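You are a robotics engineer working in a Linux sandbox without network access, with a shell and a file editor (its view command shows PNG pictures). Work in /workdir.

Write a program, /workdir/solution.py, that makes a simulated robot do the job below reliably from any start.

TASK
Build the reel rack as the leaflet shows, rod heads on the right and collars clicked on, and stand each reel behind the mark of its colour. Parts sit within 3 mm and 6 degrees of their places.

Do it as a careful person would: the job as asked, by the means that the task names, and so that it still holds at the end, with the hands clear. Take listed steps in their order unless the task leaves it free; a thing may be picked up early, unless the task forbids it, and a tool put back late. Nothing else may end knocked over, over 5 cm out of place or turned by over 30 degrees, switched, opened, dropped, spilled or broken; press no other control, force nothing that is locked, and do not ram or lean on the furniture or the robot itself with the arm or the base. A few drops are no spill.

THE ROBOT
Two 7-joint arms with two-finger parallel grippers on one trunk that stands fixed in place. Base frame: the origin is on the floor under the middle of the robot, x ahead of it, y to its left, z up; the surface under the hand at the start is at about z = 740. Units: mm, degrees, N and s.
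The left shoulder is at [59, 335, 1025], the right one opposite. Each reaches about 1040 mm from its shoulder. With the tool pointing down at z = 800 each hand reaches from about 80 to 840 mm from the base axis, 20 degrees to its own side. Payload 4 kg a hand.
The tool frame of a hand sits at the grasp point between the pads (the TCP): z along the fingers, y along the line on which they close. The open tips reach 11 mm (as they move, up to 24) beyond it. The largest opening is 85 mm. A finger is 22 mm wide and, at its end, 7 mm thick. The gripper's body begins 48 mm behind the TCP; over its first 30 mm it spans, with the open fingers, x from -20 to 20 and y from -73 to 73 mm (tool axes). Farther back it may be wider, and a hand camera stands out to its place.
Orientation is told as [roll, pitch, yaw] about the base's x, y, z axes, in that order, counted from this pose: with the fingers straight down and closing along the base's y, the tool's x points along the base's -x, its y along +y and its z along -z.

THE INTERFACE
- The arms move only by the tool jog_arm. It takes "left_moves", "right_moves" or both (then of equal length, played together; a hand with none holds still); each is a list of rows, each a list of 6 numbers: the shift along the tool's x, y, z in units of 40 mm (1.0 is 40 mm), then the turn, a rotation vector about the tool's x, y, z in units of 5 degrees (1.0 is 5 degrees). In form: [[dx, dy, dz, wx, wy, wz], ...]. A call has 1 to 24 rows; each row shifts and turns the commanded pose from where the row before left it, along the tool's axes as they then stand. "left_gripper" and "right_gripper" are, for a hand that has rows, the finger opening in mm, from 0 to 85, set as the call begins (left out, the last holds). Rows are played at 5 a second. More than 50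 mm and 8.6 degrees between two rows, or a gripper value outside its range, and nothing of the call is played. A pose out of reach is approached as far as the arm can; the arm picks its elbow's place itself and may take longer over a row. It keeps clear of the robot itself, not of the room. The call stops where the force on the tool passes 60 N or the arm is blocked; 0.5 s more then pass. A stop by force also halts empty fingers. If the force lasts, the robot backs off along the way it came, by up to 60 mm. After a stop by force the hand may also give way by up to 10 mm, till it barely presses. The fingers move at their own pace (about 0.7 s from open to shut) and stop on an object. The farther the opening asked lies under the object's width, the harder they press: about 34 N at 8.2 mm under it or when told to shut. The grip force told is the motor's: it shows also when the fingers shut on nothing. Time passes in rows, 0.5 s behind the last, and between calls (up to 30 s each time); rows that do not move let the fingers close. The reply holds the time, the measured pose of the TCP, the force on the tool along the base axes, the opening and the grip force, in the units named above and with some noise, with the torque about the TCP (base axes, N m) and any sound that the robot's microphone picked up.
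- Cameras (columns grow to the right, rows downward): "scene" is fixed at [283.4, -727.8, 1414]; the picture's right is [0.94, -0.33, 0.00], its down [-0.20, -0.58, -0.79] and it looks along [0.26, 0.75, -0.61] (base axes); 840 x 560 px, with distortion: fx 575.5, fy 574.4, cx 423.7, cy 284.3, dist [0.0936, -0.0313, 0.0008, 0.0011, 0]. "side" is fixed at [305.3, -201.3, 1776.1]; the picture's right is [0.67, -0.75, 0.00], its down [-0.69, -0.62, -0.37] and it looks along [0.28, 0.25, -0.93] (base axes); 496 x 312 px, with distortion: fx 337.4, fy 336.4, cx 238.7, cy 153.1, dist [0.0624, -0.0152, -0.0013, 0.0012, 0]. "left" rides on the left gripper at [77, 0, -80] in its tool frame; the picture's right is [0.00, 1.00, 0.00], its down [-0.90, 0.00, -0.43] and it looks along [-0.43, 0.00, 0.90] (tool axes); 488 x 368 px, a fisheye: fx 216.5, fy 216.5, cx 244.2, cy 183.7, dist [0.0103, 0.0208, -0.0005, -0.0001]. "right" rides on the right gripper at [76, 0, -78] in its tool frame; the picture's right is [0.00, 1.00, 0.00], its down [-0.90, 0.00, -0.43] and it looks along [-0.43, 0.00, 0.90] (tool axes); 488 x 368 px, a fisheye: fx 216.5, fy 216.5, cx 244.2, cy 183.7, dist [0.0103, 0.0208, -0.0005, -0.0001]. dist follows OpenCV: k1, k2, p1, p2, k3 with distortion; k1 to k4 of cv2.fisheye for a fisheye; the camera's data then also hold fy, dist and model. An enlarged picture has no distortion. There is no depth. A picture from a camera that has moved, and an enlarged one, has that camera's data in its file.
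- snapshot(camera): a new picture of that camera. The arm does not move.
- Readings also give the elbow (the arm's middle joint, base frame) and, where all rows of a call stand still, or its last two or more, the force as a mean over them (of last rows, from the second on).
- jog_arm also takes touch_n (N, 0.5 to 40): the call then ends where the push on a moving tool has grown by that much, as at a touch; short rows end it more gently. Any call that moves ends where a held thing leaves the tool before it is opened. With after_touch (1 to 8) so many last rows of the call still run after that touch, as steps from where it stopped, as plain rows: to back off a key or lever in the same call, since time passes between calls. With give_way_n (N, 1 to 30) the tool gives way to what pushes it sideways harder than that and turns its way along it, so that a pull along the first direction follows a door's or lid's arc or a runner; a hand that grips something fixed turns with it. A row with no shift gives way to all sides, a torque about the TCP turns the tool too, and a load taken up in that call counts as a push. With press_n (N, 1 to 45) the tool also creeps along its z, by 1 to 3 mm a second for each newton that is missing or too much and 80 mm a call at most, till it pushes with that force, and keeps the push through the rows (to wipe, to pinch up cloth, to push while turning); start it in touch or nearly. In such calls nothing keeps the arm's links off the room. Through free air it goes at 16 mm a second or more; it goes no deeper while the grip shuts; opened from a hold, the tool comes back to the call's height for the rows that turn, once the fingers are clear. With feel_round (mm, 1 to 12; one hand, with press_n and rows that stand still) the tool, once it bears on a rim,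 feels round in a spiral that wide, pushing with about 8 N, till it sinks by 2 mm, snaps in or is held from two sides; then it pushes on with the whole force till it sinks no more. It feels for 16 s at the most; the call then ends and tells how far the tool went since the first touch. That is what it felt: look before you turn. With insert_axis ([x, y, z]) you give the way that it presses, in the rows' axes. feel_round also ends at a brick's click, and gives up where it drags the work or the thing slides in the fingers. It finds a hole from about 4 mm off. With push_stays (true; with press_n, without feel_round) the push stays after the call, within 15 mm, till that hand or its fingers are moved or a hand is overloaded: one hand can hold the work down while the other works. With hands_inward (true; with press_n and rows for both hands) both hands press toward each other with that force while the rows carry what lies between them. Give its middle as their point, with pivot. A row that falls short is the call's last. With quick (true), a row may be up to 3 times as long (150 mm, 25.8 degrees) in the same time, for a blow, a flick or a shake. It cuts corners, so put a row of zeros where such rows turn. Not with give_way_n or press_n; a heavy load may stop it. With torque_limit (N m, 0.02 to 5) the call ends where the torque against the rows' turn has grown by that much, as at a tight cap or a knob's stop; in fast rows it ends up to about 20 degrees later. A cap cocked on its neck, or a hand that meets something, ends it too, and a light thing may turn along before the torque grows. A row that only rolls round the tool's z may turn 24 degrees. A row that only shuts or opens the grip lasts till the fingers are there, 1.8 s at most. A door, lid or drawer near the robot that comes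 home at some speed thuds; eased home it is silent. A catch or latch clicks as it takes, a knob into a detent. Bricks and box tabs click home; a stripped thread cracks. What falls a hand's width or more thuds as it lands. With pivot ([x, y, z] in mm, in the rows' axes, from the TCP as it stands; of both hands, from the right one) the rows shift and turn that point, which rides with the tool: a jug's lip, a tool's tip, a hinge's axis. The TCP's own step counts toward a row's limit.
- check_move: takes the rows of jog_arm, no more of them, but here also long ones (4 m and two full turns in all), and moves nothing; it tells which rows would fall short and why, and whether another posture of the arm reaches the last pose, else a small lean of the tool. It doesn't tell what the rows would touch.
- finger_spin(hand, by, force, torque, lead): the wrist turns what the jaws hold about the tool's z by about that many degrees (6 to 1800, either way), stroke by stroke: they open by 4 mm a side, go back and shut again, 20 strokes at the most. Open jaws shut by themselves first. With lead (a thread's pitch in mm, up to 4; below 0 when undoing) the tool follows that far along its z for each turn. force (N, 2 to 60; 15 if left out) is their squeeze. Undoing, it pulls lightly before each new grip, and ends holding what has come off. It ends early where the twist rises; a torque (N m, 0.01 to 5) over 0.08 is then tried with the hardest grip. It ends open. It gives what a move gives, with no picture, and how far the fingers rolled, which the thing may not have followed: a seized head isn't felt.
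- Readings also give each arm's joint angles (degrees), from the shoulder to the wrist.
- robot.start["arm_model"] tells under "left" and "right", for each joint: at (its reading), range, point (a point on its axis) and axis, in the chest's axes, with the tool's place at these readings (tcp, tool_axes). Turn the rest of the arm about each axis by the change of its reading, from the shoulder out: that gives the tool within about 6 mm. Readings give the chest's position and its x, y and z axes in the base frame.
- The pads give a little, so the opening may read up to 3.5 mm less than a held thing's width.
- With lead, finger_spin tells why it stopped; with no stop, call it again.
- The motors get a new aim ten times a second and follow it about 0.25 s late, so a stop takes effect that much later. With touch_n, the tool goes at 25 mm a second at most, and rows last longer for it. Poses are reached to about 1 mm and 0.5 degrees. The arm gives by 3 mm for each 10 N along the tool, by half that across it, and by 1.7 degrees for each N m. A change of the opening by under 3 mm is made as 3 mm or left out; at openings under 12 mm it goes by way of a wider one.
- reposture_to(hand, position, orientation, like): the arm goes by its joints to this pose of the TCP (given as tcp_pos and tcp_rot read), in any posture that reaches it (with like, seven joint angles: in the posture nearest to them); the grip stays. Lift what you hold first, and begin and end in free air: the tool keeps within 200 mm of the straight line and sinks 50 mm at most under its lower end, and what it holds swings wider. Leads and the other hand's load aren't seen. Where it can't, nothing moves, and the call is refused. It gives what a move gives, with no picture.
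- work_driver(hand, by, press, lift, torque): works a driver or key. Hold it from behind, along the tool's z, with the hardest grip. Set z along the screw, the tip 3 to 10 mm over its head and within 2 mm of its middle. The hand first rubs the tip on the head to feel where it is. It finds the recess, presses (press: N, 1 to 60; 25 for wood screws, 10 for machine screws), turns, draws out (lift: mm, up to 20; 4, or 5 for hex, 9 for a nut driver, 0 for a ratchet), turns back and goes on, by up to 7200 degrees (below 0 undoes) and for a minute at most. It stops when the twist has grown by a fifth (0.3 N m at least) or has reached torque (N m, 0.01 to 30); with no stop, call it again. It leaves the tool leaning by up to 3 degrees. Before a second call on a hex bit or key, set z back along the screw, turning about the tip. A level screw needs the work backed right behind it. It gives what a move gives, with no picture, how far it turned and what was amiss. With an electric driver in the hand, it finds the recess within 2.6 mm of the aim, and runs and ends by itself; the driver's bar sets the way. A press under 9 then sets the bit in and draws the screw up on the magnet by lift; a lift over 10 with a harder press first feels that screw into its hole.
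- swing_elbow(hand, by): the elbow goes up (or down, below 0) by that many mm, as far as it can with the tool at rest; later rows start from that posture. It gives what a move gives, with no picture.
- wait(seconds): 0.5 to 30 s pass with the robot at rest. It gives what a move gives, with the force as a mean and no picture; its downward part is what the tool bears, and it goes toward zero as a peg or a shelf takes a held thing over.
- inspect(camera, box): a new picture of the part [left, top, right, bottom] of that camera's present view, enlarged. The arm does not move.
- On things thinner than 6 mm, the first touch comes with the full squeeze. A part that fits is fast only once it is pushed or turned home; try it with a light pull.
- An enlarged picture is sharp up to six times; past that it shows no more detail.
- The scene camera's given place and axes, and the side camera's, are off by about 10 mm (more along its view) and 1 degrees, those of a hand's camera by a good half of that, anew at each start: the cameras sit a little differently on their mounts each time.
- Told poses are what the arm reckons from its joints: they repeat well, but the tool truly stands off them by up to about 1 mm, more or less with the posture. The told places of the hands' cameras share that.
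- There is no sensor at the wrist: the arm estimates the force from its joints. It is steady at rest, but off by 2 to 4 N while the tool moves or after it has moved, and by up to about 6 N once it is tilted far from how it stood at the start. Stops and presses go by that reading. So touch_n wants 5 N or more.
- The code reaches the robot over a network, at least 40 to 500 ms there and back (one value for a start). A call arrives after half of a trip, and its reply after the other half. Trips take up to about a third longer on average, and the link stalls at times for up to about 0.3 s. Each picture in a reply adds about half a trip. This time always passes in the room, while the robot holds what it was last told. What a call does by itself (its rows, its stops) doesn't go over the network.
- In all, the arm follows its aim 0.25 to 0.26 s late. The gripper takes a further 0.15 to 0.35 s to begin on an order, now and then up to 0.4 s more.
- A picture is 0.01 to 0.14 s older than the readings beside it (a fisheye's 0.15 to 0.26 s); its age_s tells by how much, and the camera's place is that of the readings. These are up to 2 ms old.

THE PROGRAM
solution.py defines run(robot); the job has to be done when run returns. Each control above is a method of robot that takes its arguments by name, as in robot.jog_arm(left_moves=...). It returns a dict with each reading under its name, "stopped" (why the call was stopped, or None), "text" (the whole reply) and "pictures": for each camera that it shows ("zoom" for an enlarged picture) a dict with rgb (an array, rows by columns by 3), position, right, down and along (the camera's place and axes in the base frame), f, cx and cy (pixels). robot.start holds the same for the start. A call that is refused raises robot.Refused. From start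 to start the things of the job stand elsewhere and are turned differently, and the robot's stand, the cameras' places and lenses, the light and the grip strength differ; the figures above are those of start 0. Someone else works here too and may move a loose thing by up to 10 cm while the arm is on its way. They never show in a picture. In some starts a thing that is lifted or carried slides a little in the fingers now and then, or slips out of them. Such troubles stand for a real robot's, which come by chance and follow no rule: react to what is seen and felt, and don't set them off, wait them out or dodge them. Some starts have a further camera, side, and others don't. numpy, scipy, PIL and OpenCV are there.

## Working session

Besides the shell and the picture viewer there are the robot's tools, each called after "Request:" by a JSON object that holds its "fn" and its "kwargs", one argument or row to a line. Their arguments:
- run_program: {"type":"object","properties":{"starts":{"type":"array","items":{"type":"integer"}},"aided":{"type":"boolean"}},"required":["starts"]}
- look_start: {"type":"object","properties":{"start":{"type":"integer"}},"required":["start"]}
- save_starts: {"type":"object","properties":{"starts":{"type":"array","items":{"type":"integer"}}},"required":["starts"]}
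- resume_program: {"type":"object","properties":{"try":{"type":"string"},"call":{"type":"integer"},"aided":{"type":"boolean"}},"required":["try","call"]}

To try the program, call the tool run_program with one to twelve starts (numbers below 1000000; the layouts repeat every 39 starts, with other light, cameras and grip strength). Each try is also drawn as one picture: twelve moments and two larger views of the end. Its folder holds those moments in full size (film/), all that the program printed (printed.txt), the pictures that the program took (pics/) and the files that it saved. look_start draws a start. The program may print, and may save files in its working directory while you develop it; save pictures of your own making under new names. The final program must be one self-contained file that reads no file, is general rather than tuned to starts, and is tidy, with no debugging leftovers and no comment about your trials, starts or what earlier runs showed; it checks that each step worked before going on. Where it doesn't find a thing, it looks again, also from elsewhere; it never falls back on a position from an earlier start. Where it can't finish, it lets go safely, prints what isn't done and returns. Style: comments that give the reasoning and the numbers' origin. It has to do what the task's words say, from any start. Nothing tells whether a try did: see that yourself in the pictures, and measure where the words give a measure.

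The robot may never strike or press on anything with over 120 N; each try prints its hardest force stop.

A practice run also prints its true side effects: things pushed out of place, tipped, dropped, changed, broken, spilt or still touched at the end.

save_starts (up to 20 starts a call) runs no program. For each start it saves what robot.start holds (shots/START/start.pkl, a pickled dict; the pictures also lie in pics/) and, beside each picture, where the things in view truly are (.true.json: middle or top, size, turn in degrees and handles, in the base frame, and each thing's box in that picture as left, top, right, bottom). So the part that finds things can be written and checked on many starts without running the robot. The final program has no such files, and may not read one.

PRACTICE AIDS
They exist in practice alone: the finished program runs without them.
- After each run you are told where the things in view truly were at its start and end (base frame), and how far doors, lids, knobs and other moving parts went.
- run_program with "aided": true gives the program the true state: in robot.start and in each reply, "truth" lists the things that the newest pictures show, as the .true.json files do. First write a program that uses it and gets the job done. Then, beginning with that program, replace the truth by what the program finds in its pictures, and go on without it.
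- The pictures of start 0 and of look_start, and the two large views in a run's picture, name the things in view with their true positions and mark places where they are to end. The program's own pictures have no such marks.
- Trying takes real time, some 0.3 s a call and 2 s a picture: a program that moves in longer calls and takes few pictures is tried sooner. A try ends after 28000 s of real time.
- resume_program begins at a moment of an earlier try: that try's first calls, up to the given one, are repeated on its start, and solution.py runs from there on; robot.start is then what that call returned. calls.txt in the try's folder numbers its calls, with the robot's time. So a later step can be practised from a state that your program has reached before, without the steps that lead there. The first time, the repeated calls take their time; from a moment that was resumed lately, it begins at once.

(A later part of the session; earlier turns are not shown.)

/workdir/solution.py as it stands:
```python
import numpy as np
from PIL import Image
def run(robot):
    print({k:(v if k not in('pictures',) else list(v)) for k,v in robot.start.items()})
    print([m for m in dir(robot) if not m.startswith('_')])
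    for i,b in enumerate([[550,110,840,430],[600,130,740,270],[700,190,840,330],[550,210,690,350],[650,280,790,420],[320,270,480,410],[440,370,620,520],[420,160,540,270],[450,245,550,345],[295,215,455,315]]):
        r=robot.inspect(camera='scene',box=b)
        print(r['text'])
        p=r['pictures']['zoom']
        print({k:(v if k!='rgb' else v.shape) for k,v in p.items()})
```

```bash
cd /workdir; mkdir -p dev tmp; cat > dev/list.py <<'EOF'
import pickle, json, glob, os, numpy as np
from PIL import Image
for s in range(26):
    st=pickle.load(open(f'shots/{s}/start.pkl','rb'))
    th={}
    for f in glob.glob(f'shots/{s}/pics/*.true.json'):
        for t in json.load(open(f))['things']:
            th[(t['name'],tuple(t.get('centre',[0])))]=t
    print('---',s,list(st['pictures']), st['left_tcp_pos'], st['right_tcp_pos'], st['chest position'], st['pictures']['scene']['position'])
    o={}
    for (n,c),t in sorted(th.items()):
        o.setdefault(n,[]).append('(%d,%d,%d|%d%s)'%(*c,t['yaw'],'' if t['tilt'] in (0,90) else ' t%d'%t['tilt']))
    print('; '.join(k.split()[-1 if 'reel'!=k.split()[-1] else 0]+' '+''.join(v) for k,v in o.items()))
EOF
python3 dev/list.py
```

```text
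--- 0 ['scene', 'right', 'left', 'side'] [480.8, 254.4, 1040.9] [432.9, -154.3, 1082.1] [0.0, -0.2, 1024.8] [ 283.4 -727.8 1414. ]
divider (396,125,771|-70)(401,211,771|-76)(535,210,771|-117)(546,101,771|-68)(560,359,771|-59); blue (695,312,793|42); servo (507,437,757|-93); green (710,160,793|42); guide (640,-14,750|-79); collar (703,92,749|94)(723,31,749|61); red (705,211,793|42); base (461,-59,763|34); rod (538,-313,758|24)(583,-291,758|24); yellow (700,261,793|42)
--- 1 ['scene', 'right', 'left', 'side'] [516.9, 167.9, 1020.1] [423.1, -180.9, 1075.1] [-0.0, -0.0, 1024.8] [ 368.1 -661.1 1521.4]
divider (496,239,771|-111)(511,32,771|-93)(543,145,771|-93)(544,110,771|-91)(579,183,771|-90); blue (753,213,793|23); servo (557,337,757|-93); green (719,65,793|23); guide (728,-137,750|82); collar (776,-16,749|58)(791,-72,749|88); red (730,114,793|23); base (564,-96,763|167); rod (627,-319,758|-29)(672,-341,758|-29); yellow (742,164,793|23)
--- 2 ['scene', 'right', 'left', 'side'] [479.3, 256.4, 1044.0] [446.2, -110.6, 1065.9] [-0.1, -0.0, 1024.8] [ 248.9  644.7 1427.7]
divider (426,120,771|-80)(496,322,771|-82)(514,282,771|-87)(525,243,771|-91)(534,213,771|-91); blue (664,279,793|48); servo (507,437,757|-93); green (694,130,793|48); guide (655,-64,750|66); collar (633,61,749|82)(672,44,749|62); red (684,180,793|48); base (461,-56,763|77); rod (609,-295,758|-26)(655,-315,758|-26); yellow (674,229,793|48)
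--- 3 ['scene', 'right', 'left', 'side'] [418.4, 190.2, 1091.2] [533.0, -101.8, 984.6] [-0.1, -0.0, 1024.8] [ 624.8  582.4 1577.9]
divider (407,143,771|-127)(467,274,771|-92)(536,234,771|-89)(541,364,771|-96)(564,121,771|-81); blue (688,337,793|41); green (701,186,793|41); guide (637,-28,750|-93); collar (678,-49,749|103)(701,124,749|81); red (697,236,793|41); base (461,-25,763|147); rest (651,-294,750|-88); rod (626,-294,758|0)(676,-292,758|0); yellow (693,287,793|41)
--- 4 ['scene', 'right', 'left', 'side'] [524.9, 393.3, 1056.9] [374.5, -35.1, 1077.9] [0.0, -0.0, 1024.7] [ 364.3 -533.4 1435.3]
divider (451,301,771|-88)(490,389,771|-76)(540,270,771|-88)(542,334,771|-86)(557,432,771|-90); blue (720,426,793|30); servo (507,537,757|-93); green (703,275,793|30); guide (669,102,750|-101); collar (730,142,749|83)(752,-16,749|56); red (709,325,793|30); base (512,116,763|-76); rod (605,-137,758|33)(646,-108,758|33); yellow (714,376,793|30)
--- 5 ['scene', 'right', 'left', 'side'] [407.6, 651.4, 989.2] [489.1, -235.7, 1032.3] [0.0, -0.1, 1024.7] [ 334.4  800.9 1685.5]
divider (453,64,771|-62)(476,163,771|-115)(517,282,771|-80)(576,237,771|-86)(594,41,771|-80); blue (744,287,793|25); servo (561,555,757|-86); green (715,137,793|25); guide (626,-127,750|85); collar (728,50,749|41)(781,18,749|79); red (724,187,793|25); base (475,-104,763|-108); rod (697,-305,758|-4)(747,-307,758|-4); yellow (734,237,793|25)
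--- 6 ['scene', 'right', 'left', 'side'] [483.7, 247.9, 995.9] [415.4, -197.6, 1087.6] [-0.0, -0.1, 1024.9] [ 806.8  484.2 1532.4]
divider (472,190,771|-89)(485,155,771|-87)(490,242,771|-95)(493,83,771|-96)(499,305,771|-75); blue (662,292,793|38); servo (507,387,757|-93); green (667,139,793|38); guide (605,-54,750|-83); collar (603,63,749|48)(675,-116,749|107); red (665,190,793|38); base (439,-51,763|-25); rod (538,-370,758|-12)(588,-379,758|-12); yellow (663,241,793|38)
--- 7 ['scene', 'right', 'left', 'side'] [504.0, 447.5, 1081.6] [375.4, -19.8, 1000.8] [-0.0, 0.1, 1024.9] [  57.   686.5 1496.2]
divider (405,258,771|-127)(519,282,771|-104)(523,394,771|-84)(524,451,771|-63)(540,211,771|-91); blue (717,442,793|26); servo (507,537,757|-93); green (689,293,793|26); guide (667,150,750|-85); collar (636,-1,749|86)(743,168,749|82); red (698,342,793|26); base (478,53,763|-60); rod (691,-142,758|1)(741,-140,758|1); yellow (707,392,793|26)
--- 8 ['scene', 'right', 'left', 'side'] [496.9, 221.8, 1029.4] [501.8, -209.3, 984.0] [0.1, -0.1, 1024.9] [ 266.3  693.7 1399.7]
divider (497,236,771|-85)(510,292,771|-68)(518,136,771|-66)(520,361,771|-110)(533,197,771|-82); blue (682,282,793|49); green (716,134,793|49); guide (661,-112,750|-118); collar (631,8,749|98)(743,-59,749|68); red (704,184,793|49); base (459,-35,763|-41); rest (556,-295,750|-117); rod (534,-283,758|-29)(579,-306,758|-29); yellow (693,233,793|49)
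--- 9 ['scene', 'right', 'left', 'side'] [506.7, 288.9, 1021.8] [509.5, -189.5, 1002.1] [-0.1, 0.0, 1024.8] [ 758.8  754.8 1377.3]
divider (455,271,771|-59)(504,366,771|-82)(515,186,771|-86)(526,135,771|-86)(578,263,771|-77); blue (710,354,793|42); servo (557,437,757|-93); green (726,202,793|42); guide (499,50,750|21); collar (723,-74,749|98)(785,51,749|103); red (721,253,793|42); base (554,-100,763|-164); rod (724,-236,758|0)(774,-234,758|0); yellow (715,303,793|42)
--- 10 ['scene', 'right', 'left', 'side'] [469.7, 274.4, 1020.2] [452.0, -85.1, 1061.2] [-0.1, 0.0, 1024.8] [ 402.3 -726.3 1439.7]
divider (479,166,771|-96)(496,336,771|-96)(509,210,771|-99)(519,269,771|-69)(543,415,771|-78); blue (715,362,793|32); servo (507,487,757|-93); green (703,210,793|32); guide (663,27,750|-102); collar (713,95,749|72)(719,141,749|59); red (707,261,793|32); base (485,27,763|-22); rod (662,-242,758|-22)(709,-260,758|-22); yellow (711,312,793|32)
--- 11 ['scene', 'right', 'left', 'side'] [447.7, 308.2, 1086.7] [537.5, -80.9, 997.6] [-0.1, -0.0, 1024.8] [ 214.7  884.5 1756.3]
divider (403,382,771|-77)(406,210,771|-125)(445,308,771|-62)(523,147,771|-71)(528,207,771|-73); blue (681,378,793|32); green (670,226,793|32); guide (653,91,750|-72); collar (712,-25,749|46)(741,139,749|82); red (674,277,793|32); base (487,3,763|23); rest (585,-288,750|-105); rod (561,-281,758|-18)(609,-294,758|-18); yellow (677,328,793|32)
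--- 12 ['scene', 'right', 'left', 'side'] [473.4, 266.9, 1058.3] [518.6, -162.3, 1012.4] [-0.0, 0.0, 1024.8] [ 692.1  650.7 1491.8]
divider (476,278,771|-86)(480,350,771|-71)(516,189,771|-89)(545,230,771|-85)(549,145,771|-91); blue (707,310,793|34); green (699,158,793|34); guide (642,-39,750|101); collar (702,10,749|107)(704,64,749|89); red (702,208,793|34); base (468,2,763|-34); rest (615,-276,750|-117); rod (593,-265,758|-29)(637,-287,758|-29); yellow (704,259,793|34)
--- 13 ['scene', 'right', 'left', 'side'] [510.0, 188.5, 1000.6] [512.6, -180.1, 1045.7] [0.1, -0.1, 1024.7] [ -65.5 1186.8 1836.1]
divider (440,293,771|-58)(456,140,771|-94)(473,69,771|-87)(509,99,771|-90)(557,280,771|-98); blue (707,237,793|28); green (686,87,793|28); guide (637,-55,750|-115); collar (766,-4,749|92)(776,-104,749|93); red (693,137,793|28); base (497,-70,763|-95); tote (696,162,754|82); rod (652,-329,758|27)(695,-304,758|27); yellow (700,187,793|28)
--- 14 ['scene', 'right', 'left', 'side'] [448.2, 308.3, 1072.5] [449.7, -97.5, 1076.3] [0.0, 0.0, 1024.8] [ 429.8 -686.6 1486.1]
divider (455,280,771|-94)(524,233,771|-90)(568,153,771|-87)(571,193,771|-93)(584,333,771|-97); blue (732,325,793|32); servo (557,437,757|-93); green (722,173,793|32); guide (674,12,750|-132); collar (694,-81,749|85)(805,-44,749|63); red (725,224,793|32); base (478,13,763|-149); rod (607,-298,758|7)(656,-290,758|7); yellow (729,274,793|32)
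--- 15 ['scene', 'right', 'left', 'side'] [512.4, 463.9, 991.9] [454.4, -69.7, 1080.1] [0.1, -0.0, 1024.7] [ 901.8  720.5 1493.4]
divider (440,117,771|-60)(442,265,771|-64)(449,361,771|-67)(555,470,771|-81)(582,387,771|-101); blue (773,427,793|18); servo (557,537,757|-93); green (726,282,793|18); guide (528,-184,750|-13); collar (760,101,749|102)(800,158,749|49); red (742,331,793|18); base (625,103,763|-10); rod (728,-139,758|-7)(777,-143,758|-7); yellow (758,379,793|18)
--- 16 ['scene', 'right', 'left', 'side'] [488.5, 237.8, 1045.2] [440.7, -130.4, 1080.8] [-0.1, -0.0, 1024.6] [ 269.3 -726.5 1460.7]
divider (416,94,771|-82)(419,234,771|-100)(509,374,771|-100)(532,118,771|-58)(536,292,771|-98); blue (683,331,793|32); green (673,179,793|32); guide (671,47,750|-112); collar (670,-73,749|54)(775,-60,749|86); red (676,230,793|32); base (495,-84,763|-119); tote (678,255,754|86); rod (694,-284,758|27)(737,-259,758|27); yellow (680,281,793|32)
--- 17 ['scene', 'right', 'left', 'side'] [487.3, 240.0, 996.2] [522.2, -149.7, 1015.8] [0.0, 0.2, 1024.7] [ 851.7  596.2 1462.2]
divider (401,274,771|-102)(415,100,771|-74)(497,321,771|-87)(523,251,771|-113)(576,90,771|-65); blue (668,353,793|38); green (674,201,793|38); guide (647,-94,750|-103); collar (694,122,749|117)(702,36,749|48); red (672,251,793|38); base (473,-51,763|-15); tote (671,277,754|92); rod (619,-322,758|20)(665,-303,758|20); yellow (670,302,793|38)
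--- 18 ['scene', 'right', 'left', 'side'] [482.9, 250.1, 1003.7] [518.6, -162.2, 1020.4] [0.0, -0.1, 1024.6] [  72.6 -666.5 1351.9]
divider (447,165,771|-99)(478,42,771|-101)(544,111,771|-109)(562,322,771|-79)(569,214,771|-93); blue (729,291,793|46); servo (557,387,757|-93); green (755,141,793|46); guide (657,-1,750|99); collar (698,-122,749|75)(709,-44,749|72); red (746,191,793|46); base (486,-137,763|-45); rod (704,-292,758|7)(753,-283,758|7); yellow (738,241,793|46)
--- 19 ['scene', 'right', 'left', 'side'] [438.6, 137.3, 1066.4] [491.5, -232.1, 1058.3] [0.1, -0.1, 1025.0] [ 396.2  601.3 1419.6]
divider (534,90,771|-83)(543,184,771|-102)(569,132,771|-93)(595,49,771|-92)(604,229,771|-89); blue (750,237,793|36); servo (557,337,757|-93); green (749,85,793|36); guide (557,-211,750|26); collar (748,-165,749|76)(748,-127,749|61); red (749,136,793|36); base (556,-58,763|179); rod (727,-336,758|-1)(777,-336,758|-1); yellow (750,186,793|36)
--- 20 ['scene', 'right', 'left', 'side'] [419.2, 189.2, 1067.7] [502.9, -204.7, 992.2] [0.0, 0.1, 1024.9] [ 302.   757.  1355.6]
divider (428,103,771|-78)(438,242,771|-86)(472,152,771|-103)(504,368,771|-63)(547,305,771|-87); blue (679,299,793|53); green (722,154,793|53); guide (673,11,750|-103); collar (612,-64,749|91)(743,-42,749|90); red (708,202,793|53); base (483,-31,763|92); rest (570,-274,750|-121); rod (549,-260,758|-33)(592,-286,758|-33); yellow (693,251,793|53)
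--- 21 ['scene', 'right', 'left', 'side'] [453.8, 299.3, 1073.8] [529.6, -121.9, 1000.9] [-0.1, -0.1, 1024.7] [ 153.  -739.5 1388.2]
divider (403,168,771|-108)(407,341,771|-72)(502,240,771|-75)(523,111,771|-80)(535,335,771|-119); blue (672,337,793|34); green (666,186,793|34); guide (772,107,750|-92); collar (629,-23,749|97)(687,53,749|48); red (668,236,793|34); base (478,-44,763|44); rest (687,-286,750|-64); rod (664,-296,758|23)(709,-275,758|23); yellow (670,287,793|34)
--- 22 ['scene', 'right', 'left', 'side'] [489.7, 236.0, 988.0] [442.4, -126.6, 1080.2] [-0.2, 0.1, 1024.9] [ 290.  -991.6 1587. ]
divider (484,241,771|-98)(511,200,771|-95)(529,291,771|-76)(571,139,771|-102)(571,370,771|-72); blue (701,337,793|35); servo (507,437,757|-93); green (697,185,793|35); guide (740,-228,750|83); collar (675,98,749|104)(737,80,749|45); red (698,235,793|35); base (532,10,763|166); rod (580,-282,758|24)(625,-260,758|24); yellow (700,286,793|35)
--- 23 ['scene', 'right', 'left', 'side'] [429.0, 335.2, 1084.6] [532.2, -109.6, 1021.0] [0.0, -0.1, 1024.8] [ 823.6  694.8 1563.5]
divider (461,335,771|-90)(473,383,771|-92)(491,458,771|-66)(533,266,771|-88)(535,195,771|-84); blue (709,370,793|38); green (715,218,793|38); guide (672,52,750|99); collar (605,147,749|74)(759,32,749|67); red (713,269,793|38); base (497,-9,763|151); rest (699,-202,750|-110); rod (675,-193,758|-22)(722,-210,758|-22); yellow (711,320,793|38)
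--- 24 ['scene', 'right', 'left', 'side'] [445.5, 116.4, 1039.7] [486.1, -243.7, 1032.9] [-0.1, 0.0, 1024.8] [ 218.   656.5 1460.2]
divider (451,119,771|-97)(497,271,771|-100)(564,186,771|-80)(581,59,771|-58)(596,326,771|-107); blue (733,254,793|41); green (746,103,793|41); guide (568,-75,750|-1); collar (740,-94,749|50)(785,-91,749|61); red (742,153,793|41); base (555,-255,763|3); rest (760,-273,750|-87); rod (735,-274,758|1)(785,-271,758|1); yellow (738,204,793|41)
--- 25 ['scene', 'right', 'left', 'side'] [485.3, 330.2, 1067.5] [448.0, -103.5, 1077.9] [-0.2, -0.1, 1024.9] [ 415.3 -712.9 1455.7]
divider (473,164,771|-82)(526,244,771|-67)(532,408,771|-109)(578,335,771|-77)(662,138,771|-89); blue (764,396,793|27); servo (557,487,757|-93); green (740,246,793|27); guide (714,-35,750|-23); collar (716,82,749|98)(750,39,749|86); red (748,296,793|27); base (488,-31,763|169); rod (723,-214,758|-15)(772,-225,758|-15); yellow (756,346,793|27)
```

```bash
cd /workdir; cat > dev/mont.py <<'EOF'
import pickle, numpy as np, sys
from PIL import Image, ImageDraw
def mont(ims, cols, w, h, labels=None):
    rows=(len(ims)+cols-1)//cols
    M=Image.new('RGB',(cols*w,rows*h))
    for i,a in enumerate(ims):
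        im=Image.fromarray(a) if isinstance(a,np.ndarray) else a
        im=im.convert('RGB').resize((w,h),Image.LANCZOS)
        if labels: ImageDraw.Draw(im).text((3,3),str(labels[i]),fill=(255,255,0))
        M.paste(im,((i%cols)*w,(i//cols)*h))
    return M
if __name__=='__main__':
    S=[pickle.load(open(f'shots/{s}/start.pkl','rb')) for s in range(26)]
    mont([s['pictures']['scene']['rgb'] for s in S[1:13]],3,630,420,list(range(1,13))).save('tmp/m1.png')
    mont([s['pictures']['scene']['rgb'] for s in S[13:25]],3,630,420,list(range(13,25))).save('tmp/m2.png')
    mont([s['pictures']['right']['rgb'] for s in S[1:17]],4,488,368,list(range(1,17))).save('tmp/m3.png')
    print({k:v for k,v in S[3]['pictures']['left'].items() if k!='rgb'})
    for s in S[:10]: print([ (k, round(p['f']), p['rgb'].shape[:2], p.get('model')) for k,p in s['pictures'].items()])
EOF
python3 dev/mont.py
```

```text
{'position': array([ 342. ,  189.9, 1171.8]), 'right': array([-8.e-04,  1.e+00,  8.e-04]), 'down': array([9.027e-01, 3.000e-04, 4.302e-01]), 'along': array([ 0.4302,  0.001 , -0.9027]), 'f': 216.5, 'cx': 244.2, 'cy': 183.7, 'fy': 216.5, 'dist': array([ 0.0103,  0.0208, -0.0005, -0.0001]), 'model': 'fisheye', 'age_s': 0.23}
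[('scene', 576, (560, 840), 'radial'), ('right', 216, (368, 488), 'fisheye'), ('left', 216, (368, 488), 'fisheye'), ('side', 337, (312, 496), 'radial')]
[('scene', 588, (560, 840), 'radial'), ('right', 216, (368, 488), 'fisheye'), ('left', 216, (368, 488), 'fisheye'), ('side', 307, (312, 496), 'radial')]
[('scene', 602, (560, 840), 'radial'), ('right', 216, (368, 488), 'fisheye'), ('left', 216, (368, 488), 'fisheye'), ('side', 389, (312, 496), 'radial')]
[('scene', 568, (560, 840), 'radial'), ('right', 216, (368, 488), 'fisheye'), ('left', 216, (368, 488), 'fisheye'), ('side', 341, (312, 496), 'radial')]
[('scene', 586, (560, 840), 'radial'), ('right', 216, (368, 488), 'fisheye'), ('left', 216, (368, 488), 'fisheye'), ('side', 385, (312, 496), 'radial')]
[('scene', 746, (560, 840), 'radial'), ('right', 216, (368, 488), 'fisheye'), ('left', 216, (368, 488), 'fisheye'), ('side', 408, (312, 496), 'radial')]
[('scene', 555, (560, 840), 'radial'), ('right', 216, (368, 488), 'fisheye'), ('left', 216, (368, 488), 'fisheye'), ('side', 420, (312, 496), 'radial')]
[('scene', 721, (560, 840), 'radial'), ('right', 216, (368, 488), 'fisheye'), ('left', 216, (368, 488), 'fisheye'), ('side', 345, (312, 496), 'radial')]
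[('scene', 655, (560, 840), 'radial'), ('right', 216, (368, 488), 'fisheye'), ('left', 216, (368, 488), 'fisheye'), ('side', 290, (312, 496), 'radial')]
[('scene', 656, (560, 840), 'radial'), ('right', 216, (368, 488), 'fisheye'), ('left', 216, (368, 488), 'fisheye'), ('side', 420, (312, 496), 'radial')]
```

View /workdir/tmp/m1.png

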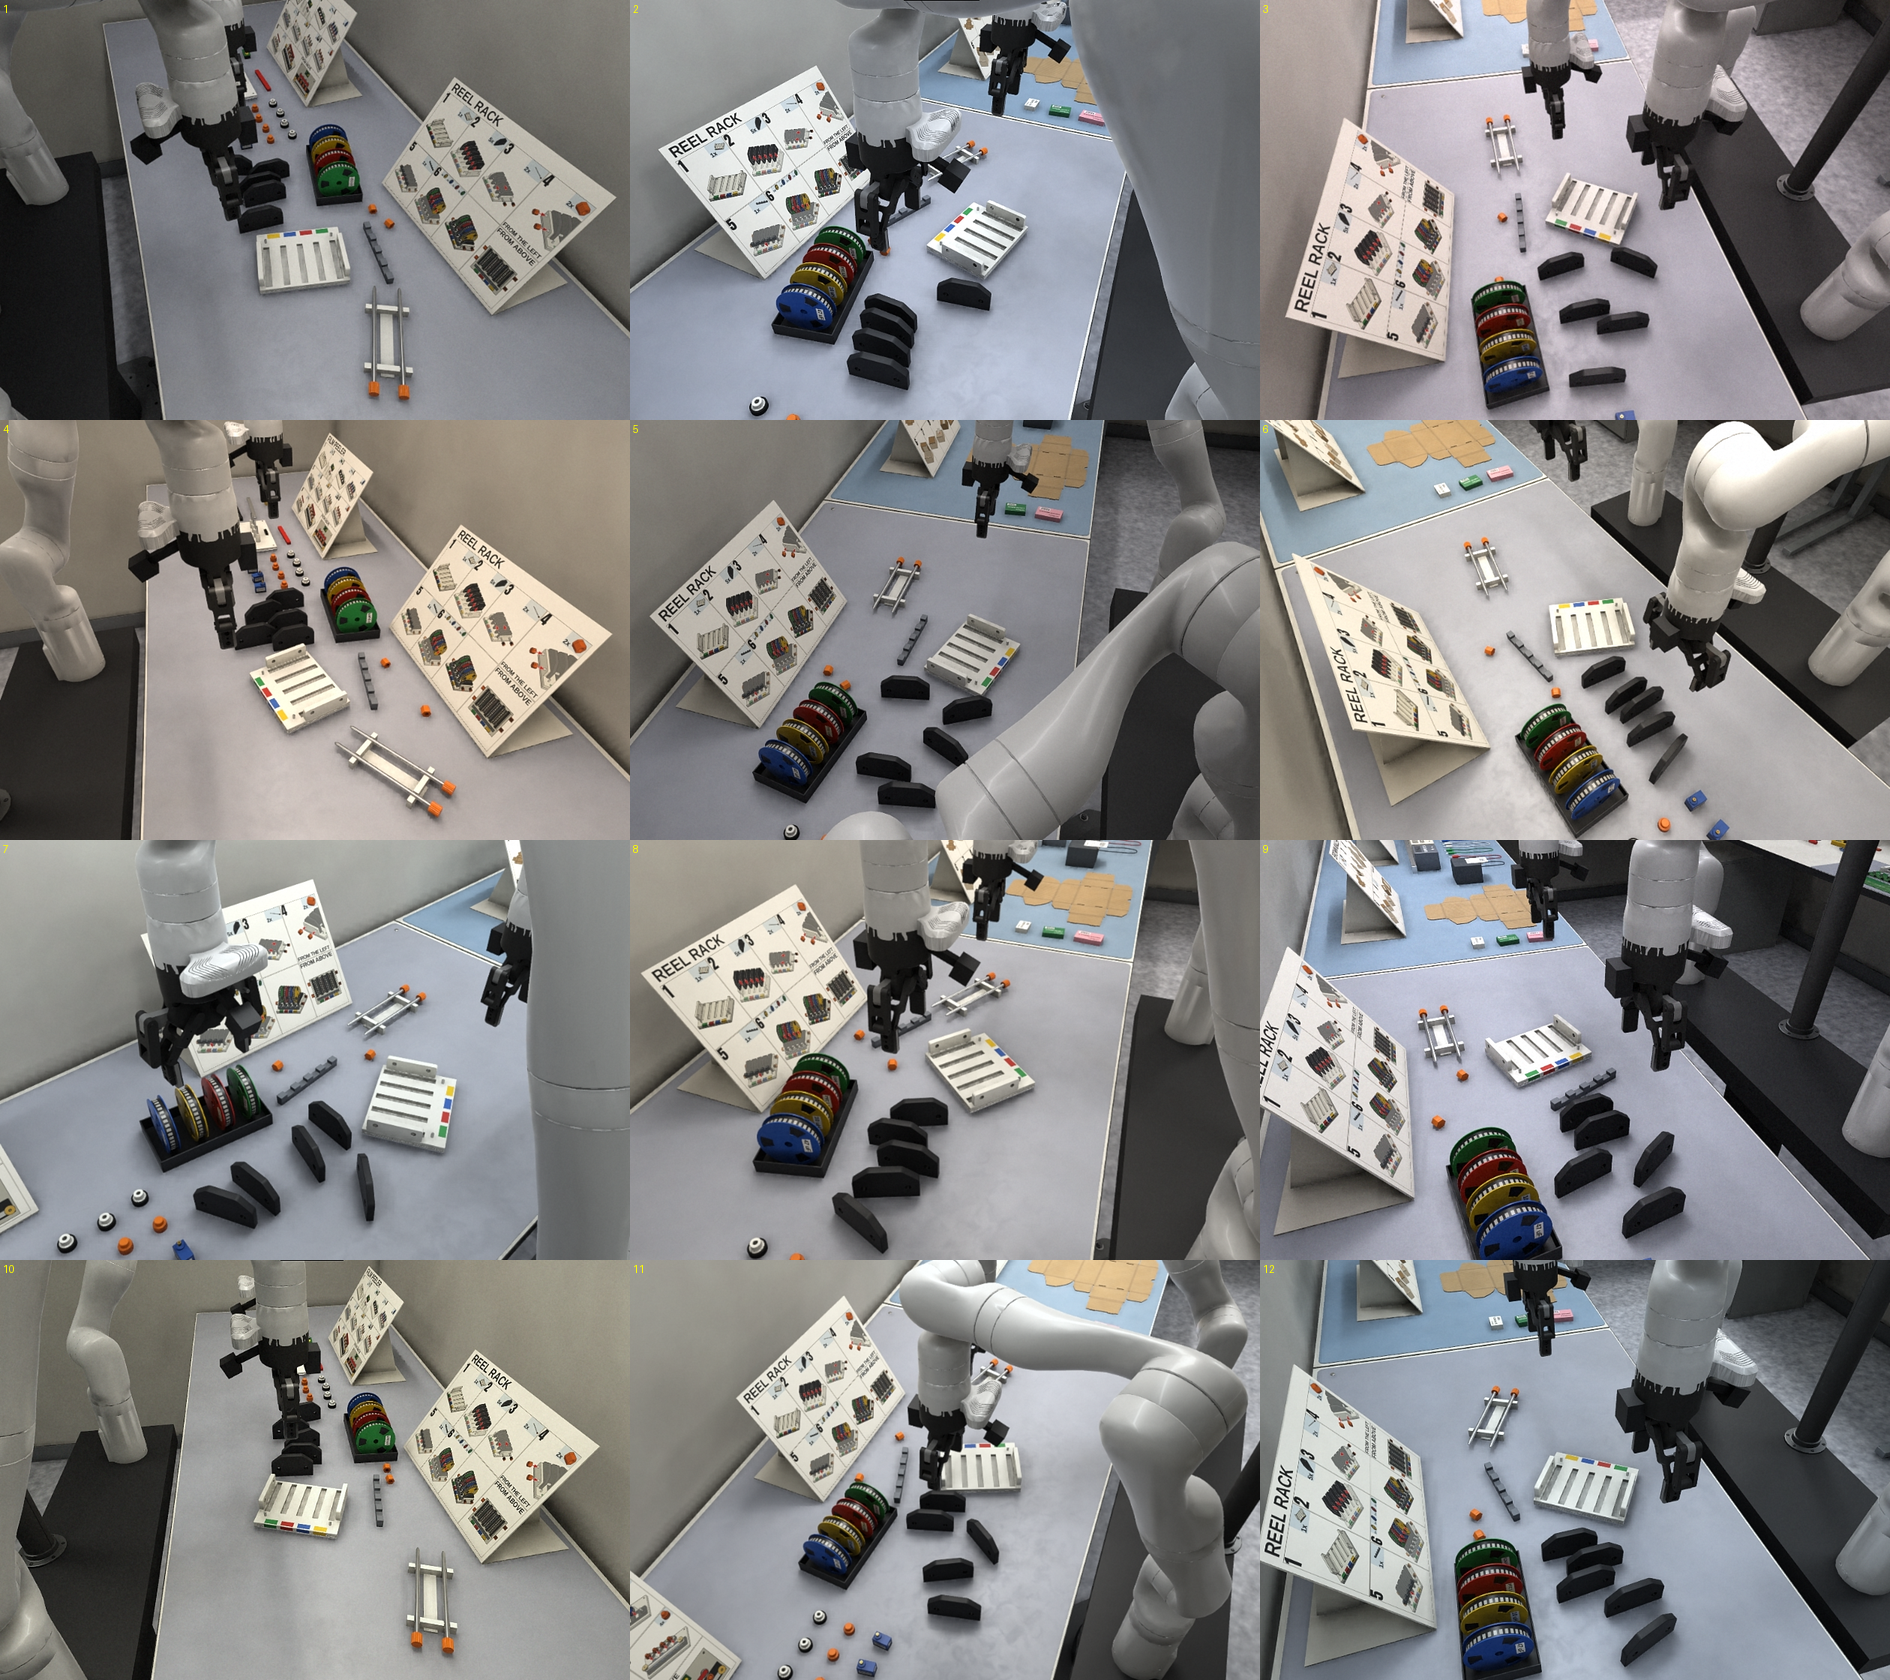

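View /workdir/tmp/m3.png

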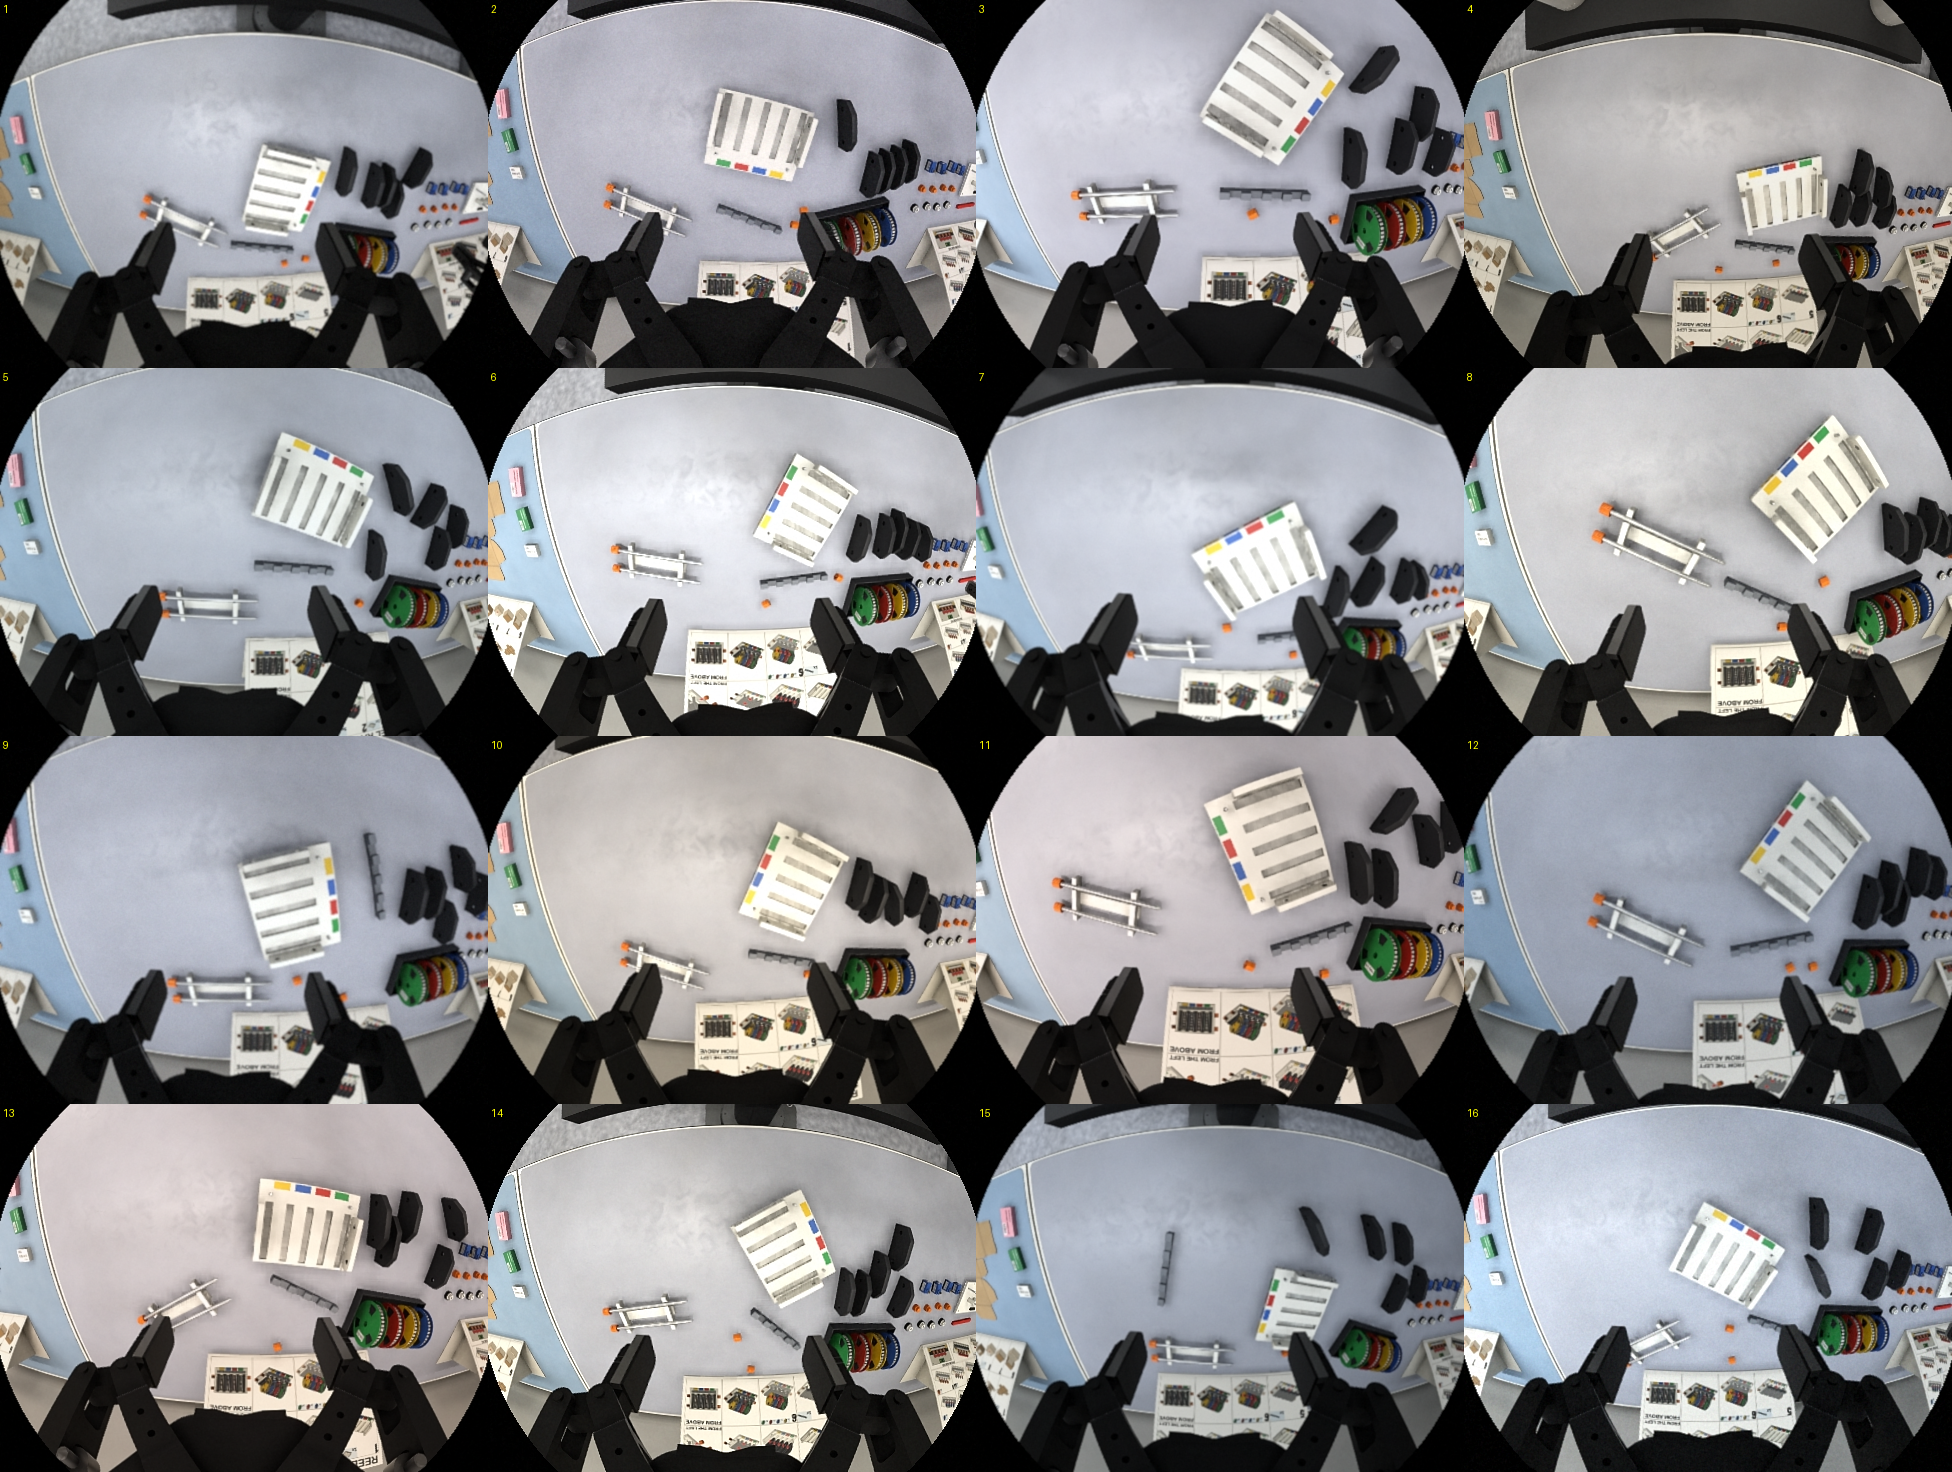

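```bash
cd /workdir; cat > dev/lib0.py <<'EOF'
import numpy as np, pickle, time, os
from scipy.spatial.transform import Rotation as Rot
R0=np.diag([-1.,1,-1])
def rot(rpy): return Rot.from_euler('xyz',rpy,degrees=True).as_matrix()@R0
class B:
    def __init__(s,robot):
        s.r=robot; s.last=robot.start; s.shots=[]
    def pose(s,h): return np.array(s.last[h+'_tcp_pos']), rot(s.last[h+'_tcp_rot'])
    def call(s,name,**k):
        t=time.time(); r=getattr(s.r,name)(**k)
        if 't' in r and 'left_tcp_pos' in r: s.last=r
        print(name,'%.1fs'%(time.time()-t),'t',r.get('t'),list(r.get('pictures',{})),r.get('stopped'))
        return r
    def rows(s,h,p,R,step=45,ang=8):
        p0,Ra=s.pose(h); rv=Rot.from_matrix(Ra.T@R).as_rotvec()
        n=int(max(1,np.ceil(np.linalg.norm(p-p0)/step),np.ceil(np.degrees(np.linalg.norm(rv))/ang)))
        out=[]
        for i in range(n):
            Ri=Ra@Rot.from_rotvec(rv*i/n).as_matrix()
            out.append(list(Ri.T@(p-p0)/n/40)+list(np.degrees(rv)/n/5))
        return [[float(x) for x in r] for r in out]
    def go(s,h,p,rpy,grip=None,step=45,**k):
        rows=s.rows(h,np.array(p,float),rot(rpy),step)
        while rows:
            a={h+'_moves':rows[:24]}; rows=rows[24:]
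            if grip is not None: a[h+'_gripper']=grip
            r=s.call('jog_arm',**a,**k)
        print('  ',h,p,rpy,'->',r[h+'_tcp_pos'],r[h+'_tcp_rot'],r[h+'_joint angles'],'F',r[h+'_force'],'gap',r[h+'_finger_gap'],r[h+'_grasp_force'])
        return r
    def zoom(s,h,box,tag=''):
        r=s.call('inspect',camera=h,box=box)
        s.shots.append(dict(tag=tag,hand=h,pic=r['pictures']['zoom'],read={k:v for k,v in s.last.items() if k not in('pictures','arm_model')}))
        return r
    def save(s): pickle.dump(s.shots,open('shots.pkl','wb'))
EOF
cat dev/lib0.py > solution.py; cat >> solution.py <<'EOF'
def run(robot):
    print(os.getcwd(), os.listdir('.'), os.path.exists('/workdir/dev'))
    b=B(robot)
    r=b.go('right',[461,-59,900],[0,0,0]); print(r['text']); print(r.keys())
    r=b.zoom('right',[0,0,488,368]); print(r['text'], r.keys(), {k:(v if k!='rgb' else v.shape) for k,v in r['pictures']['zoom'].items()})
    r=b.zoom('right',[144,84,344,284]); print(r['text'], {k:(v if k!='rgb' else v.shape) for k,v in r['pictures']['zoom'].items()})
    r=b.zoom('right',[300,200,400,300]); print(r['text'], {k:(v if k!='rgb' else v.shape) for k,v in r['pictures']['zoom'].items()})
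    r=b.call('snapshot',camera='right'); print(r['text'])
    r=b.call('wait',seconds=0.5); print(r['text'])
    for sg in (1,-1):
        r=b.call('check_move',right_moves=[[0,0,0,0,0,sg*4]]*18); print(r['text'])
        r=b.call('check_move',left_moves=[[0,0,0,0,0,sg*4]]*18); print(r['text'])
    r=b.call('reposture_to',hand='right',position=[461,-200,900],orientation=[0,0,90]); print(r['text'])
    r=b.go('right',[461,-59,900],[0,0,90])
    r=b.zoom('right',[144,84,344,284])
    b.save()
EOF
```

```text
(no output)
```

Request:
{"fn": "run_program", "kwargs": {
  "starts": [0],
  "aided": true
}}

```text
start 0: the program ran to its end; ended at 19 s after 13 calls; force stops 0; side effects: none; picture: runs/004_start0/film.png
truly, at the start (base frame, mm): reel rack base middle [461.0, -59.0, 763.0], turned 34.0 degrees; black divider middle [560.0, 359.0, 771.0], turned -59.0 degrees; black divider middle [401.0, 211.0, 771.0], turned -76.0 degrees; black divider middle [396.0, 125.0, 771.0], turned -70.0 degrees; black divider middle [535.0, 210.0, 771.0], turned -117.0 degrees; black divider middle [546.0, 101.0, 771.0], turned -68.0 degrees; steel rod middle [538.0, -313.0, 758.0], turned 24.0 degrees; steel rod middle [583.0, -291.0, 758.0], turned 24.0 degrees; grey tape guide middle [640.0, -14.0, 750.0], turned -79.0 degrees; blue reel middle [695.0, 312.0, 793.0], turned 42.0 degrees; yellow reel middle [700.0, 261.0, 793.0], turned 42.0 degrees; red reel middle [705.0, 211.0, 793.0], turned 42.0 degrees; green reel middle [710.0, 160.0, 793.0], turned 42.0 degrees; orange collar middle [703.0, 92.0, 749.0], turned 94.0 degrees; orange collar middle [723.0, 31.0, 749.0], turned 61.0 degrees; blue servo middle [507.0, 437.0, 757.0], turned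 -93.0 degrees
truly, at the end (base frame, mm): reel rack base middle [461.0, -59.0, 763.0], turned 34.0 degrees; black divider middle [560.0, 359.0, 771.0], turned -59.0 degrees; black divider middle [401.0, 211.0, 771.0], turned -76.0 degrees; black divider middle [396.0, 125.0, 771.0], turned -70.0 degrees; black divider middle [535.0, 210.0, 771.0], turned -117.0 degrees; black divider middle [546.0, 101.0, 771.0], turned -68.0 degrees; steel rod middle [538.0, -313.0, 758.0], turned 24.0 degrees; steel rod middle [583.0, -291.0, 758.0], turned 24.0 degrees; grey tape guide middle [640.0, -14.0, 750.0], turned -79.0 degrees; blue reel middle [695.0, 312.0, 793.0], turned 42.0 degrees; yellow reel middle [700.0, 261.0, 793.0], turned 42.0 degrees; red reel middle [705.0, 211.0, 793.0], turned 42.0 degrees; green reel middle [710.0, 160.0, 793.0], turned 42.0 degrees; orange collar middle [703.0, 92.0, 749.0], turned 94.0 degrees; orange collar middle [723.0, 31.0, 749.0], turned 61.0 degrees; rod rest middle [561.0, -302.0, 750.0], turned -64.0 degrees
,  1.0e+00, -9.0e-04]), 'down': array([0.9029, 0.0019, 0.4297]), 'along': array([ 4.297e-01, -2.000e-04, -9.029e-01]), 'f': 691.0, 'cx': -182.6, 'cy': -33.0, 'age_s': 0.185, 'rgb': (488, 488, 3)}
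snapshot 1.4s t None ['right'] None
taken
wait 1.4s t 4.5 [] None
t: 4.5
left_tcp_pos: [480.8, 254.3, 1040.9]
left_tcp_rot: [0.0, 0.0, 0.2]
left_force: [-0.7, 0.3, -0.6]
left_mean force: [-0.77, 0.24, -0.57]
left_moment: [-0.09, -0.22, -0.04]
left_finger_gap: 85.2
left_grasp_force: 0.0
left_joint angles: [-7.5, 18.9, -24.4, 86.5, 7.9, 76.4, 162.2]
left_elbow: [192.1, 353.0, 1424.0]
right_tcp_pos: [461.0, -58.9, 900.5]
right_tcp_rot: [0.0, 0.0, 0.1]
right_force: [-0.4, -0.2, 0.4]
right_mean force: [-0.31, -0.19, 0.36]
right_moment: [0.01, -0.18, -0.07]
right_finger_gap: 85.2
right_grasp_force: 0.1
right_joint angles: [8.5, 38.8, -42.2, 90.5, 28.5, 61.9, 122.0]
right_elbow: [319.0, -299.1, 1355.0]
chest position: [0.0, -0.2, 1024.8]
chest axes: [[1.0, 0.0, 0.0], [0.0, 1.0, 0.0], [0.0, 0.0, 1.0]]
check_move 0.5s t None [] None
every row is in reach
check_move 1.3s t None [] None
left hand would fall short: row 4, 5, 6, 7, 8, 9, 10, 11, 12, 13 (row 4: joint 6, 7 at its end (1 is at the shoulder); short by 1.0 mm and 13.0 degrees; another posture of the arm reaches the last pose)
check_move 1.8s t None [] None
right hand would fall short: row 5, 6, 7, 8, 9, 10, 11, 12, 13, 14 (row 5: joint 6, 7 at its end (1 is at the shoulder); short by 2.0 mm and 11.0 degrees; another posture of the arm reaches the last pose)
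check_move 1.3s t None [] None
every row is in reach
reposture_to 12.6s t 17.2 [] None
t: 17.2
left_tcp_pos: [480.8, 254.4, 1040.9]
left_tcp_rot: [0.0, 0.0, 0.2]
left_force: [-0.5, 0.1, 0.5]
left_moment: [-0.01, -0.05, -0.06]
left_finger_gap: 85.2
left_grasp_force: 0.0
left_joint angles: [-7.5, 18.9, -24.5, 86.5, 7.9, 76.4, 162.2]
left_elbow: [192.1, 353.0, 1424.0]
right_tcp_pos: [460.8, -200.0, 900.2]
right_tcp_rot: [-0.1, 0.0, 89.9]
right_force: [-0.3, 0.4, -0.9]
right_moment: [-0.07, -0.11, -0.15]
right_finger_gap: 85.2
right_grasp_force: 0.0
right_joint angles: [38.7, 26.2, 29.3, 104.9, -15.7, 52.8, -92.4]
right_elbow: [211.0, -217.1, 1401.0]
chest position: [0.0, -0.2, 1024.8]
chest axes: [[1.0, 0.0, 0.0], [0.0, 1.0, 0.0], [0.0, 0.0, 1.0]]
jog_arm 2.5s t 18.8 [] None
   right [461, -59, 900] [0, 0, 90] -> [461.1, -58.8, 899.5] [-0.1, 0.3, 89.9] [51.6, 33.4, 27.4, 92.3, -17.0, 58.6, -109.2] F [-0.5, -0.3, -0.8] gap 85.2 0.0
inspect 1.5s t None ['zoom'] None
```

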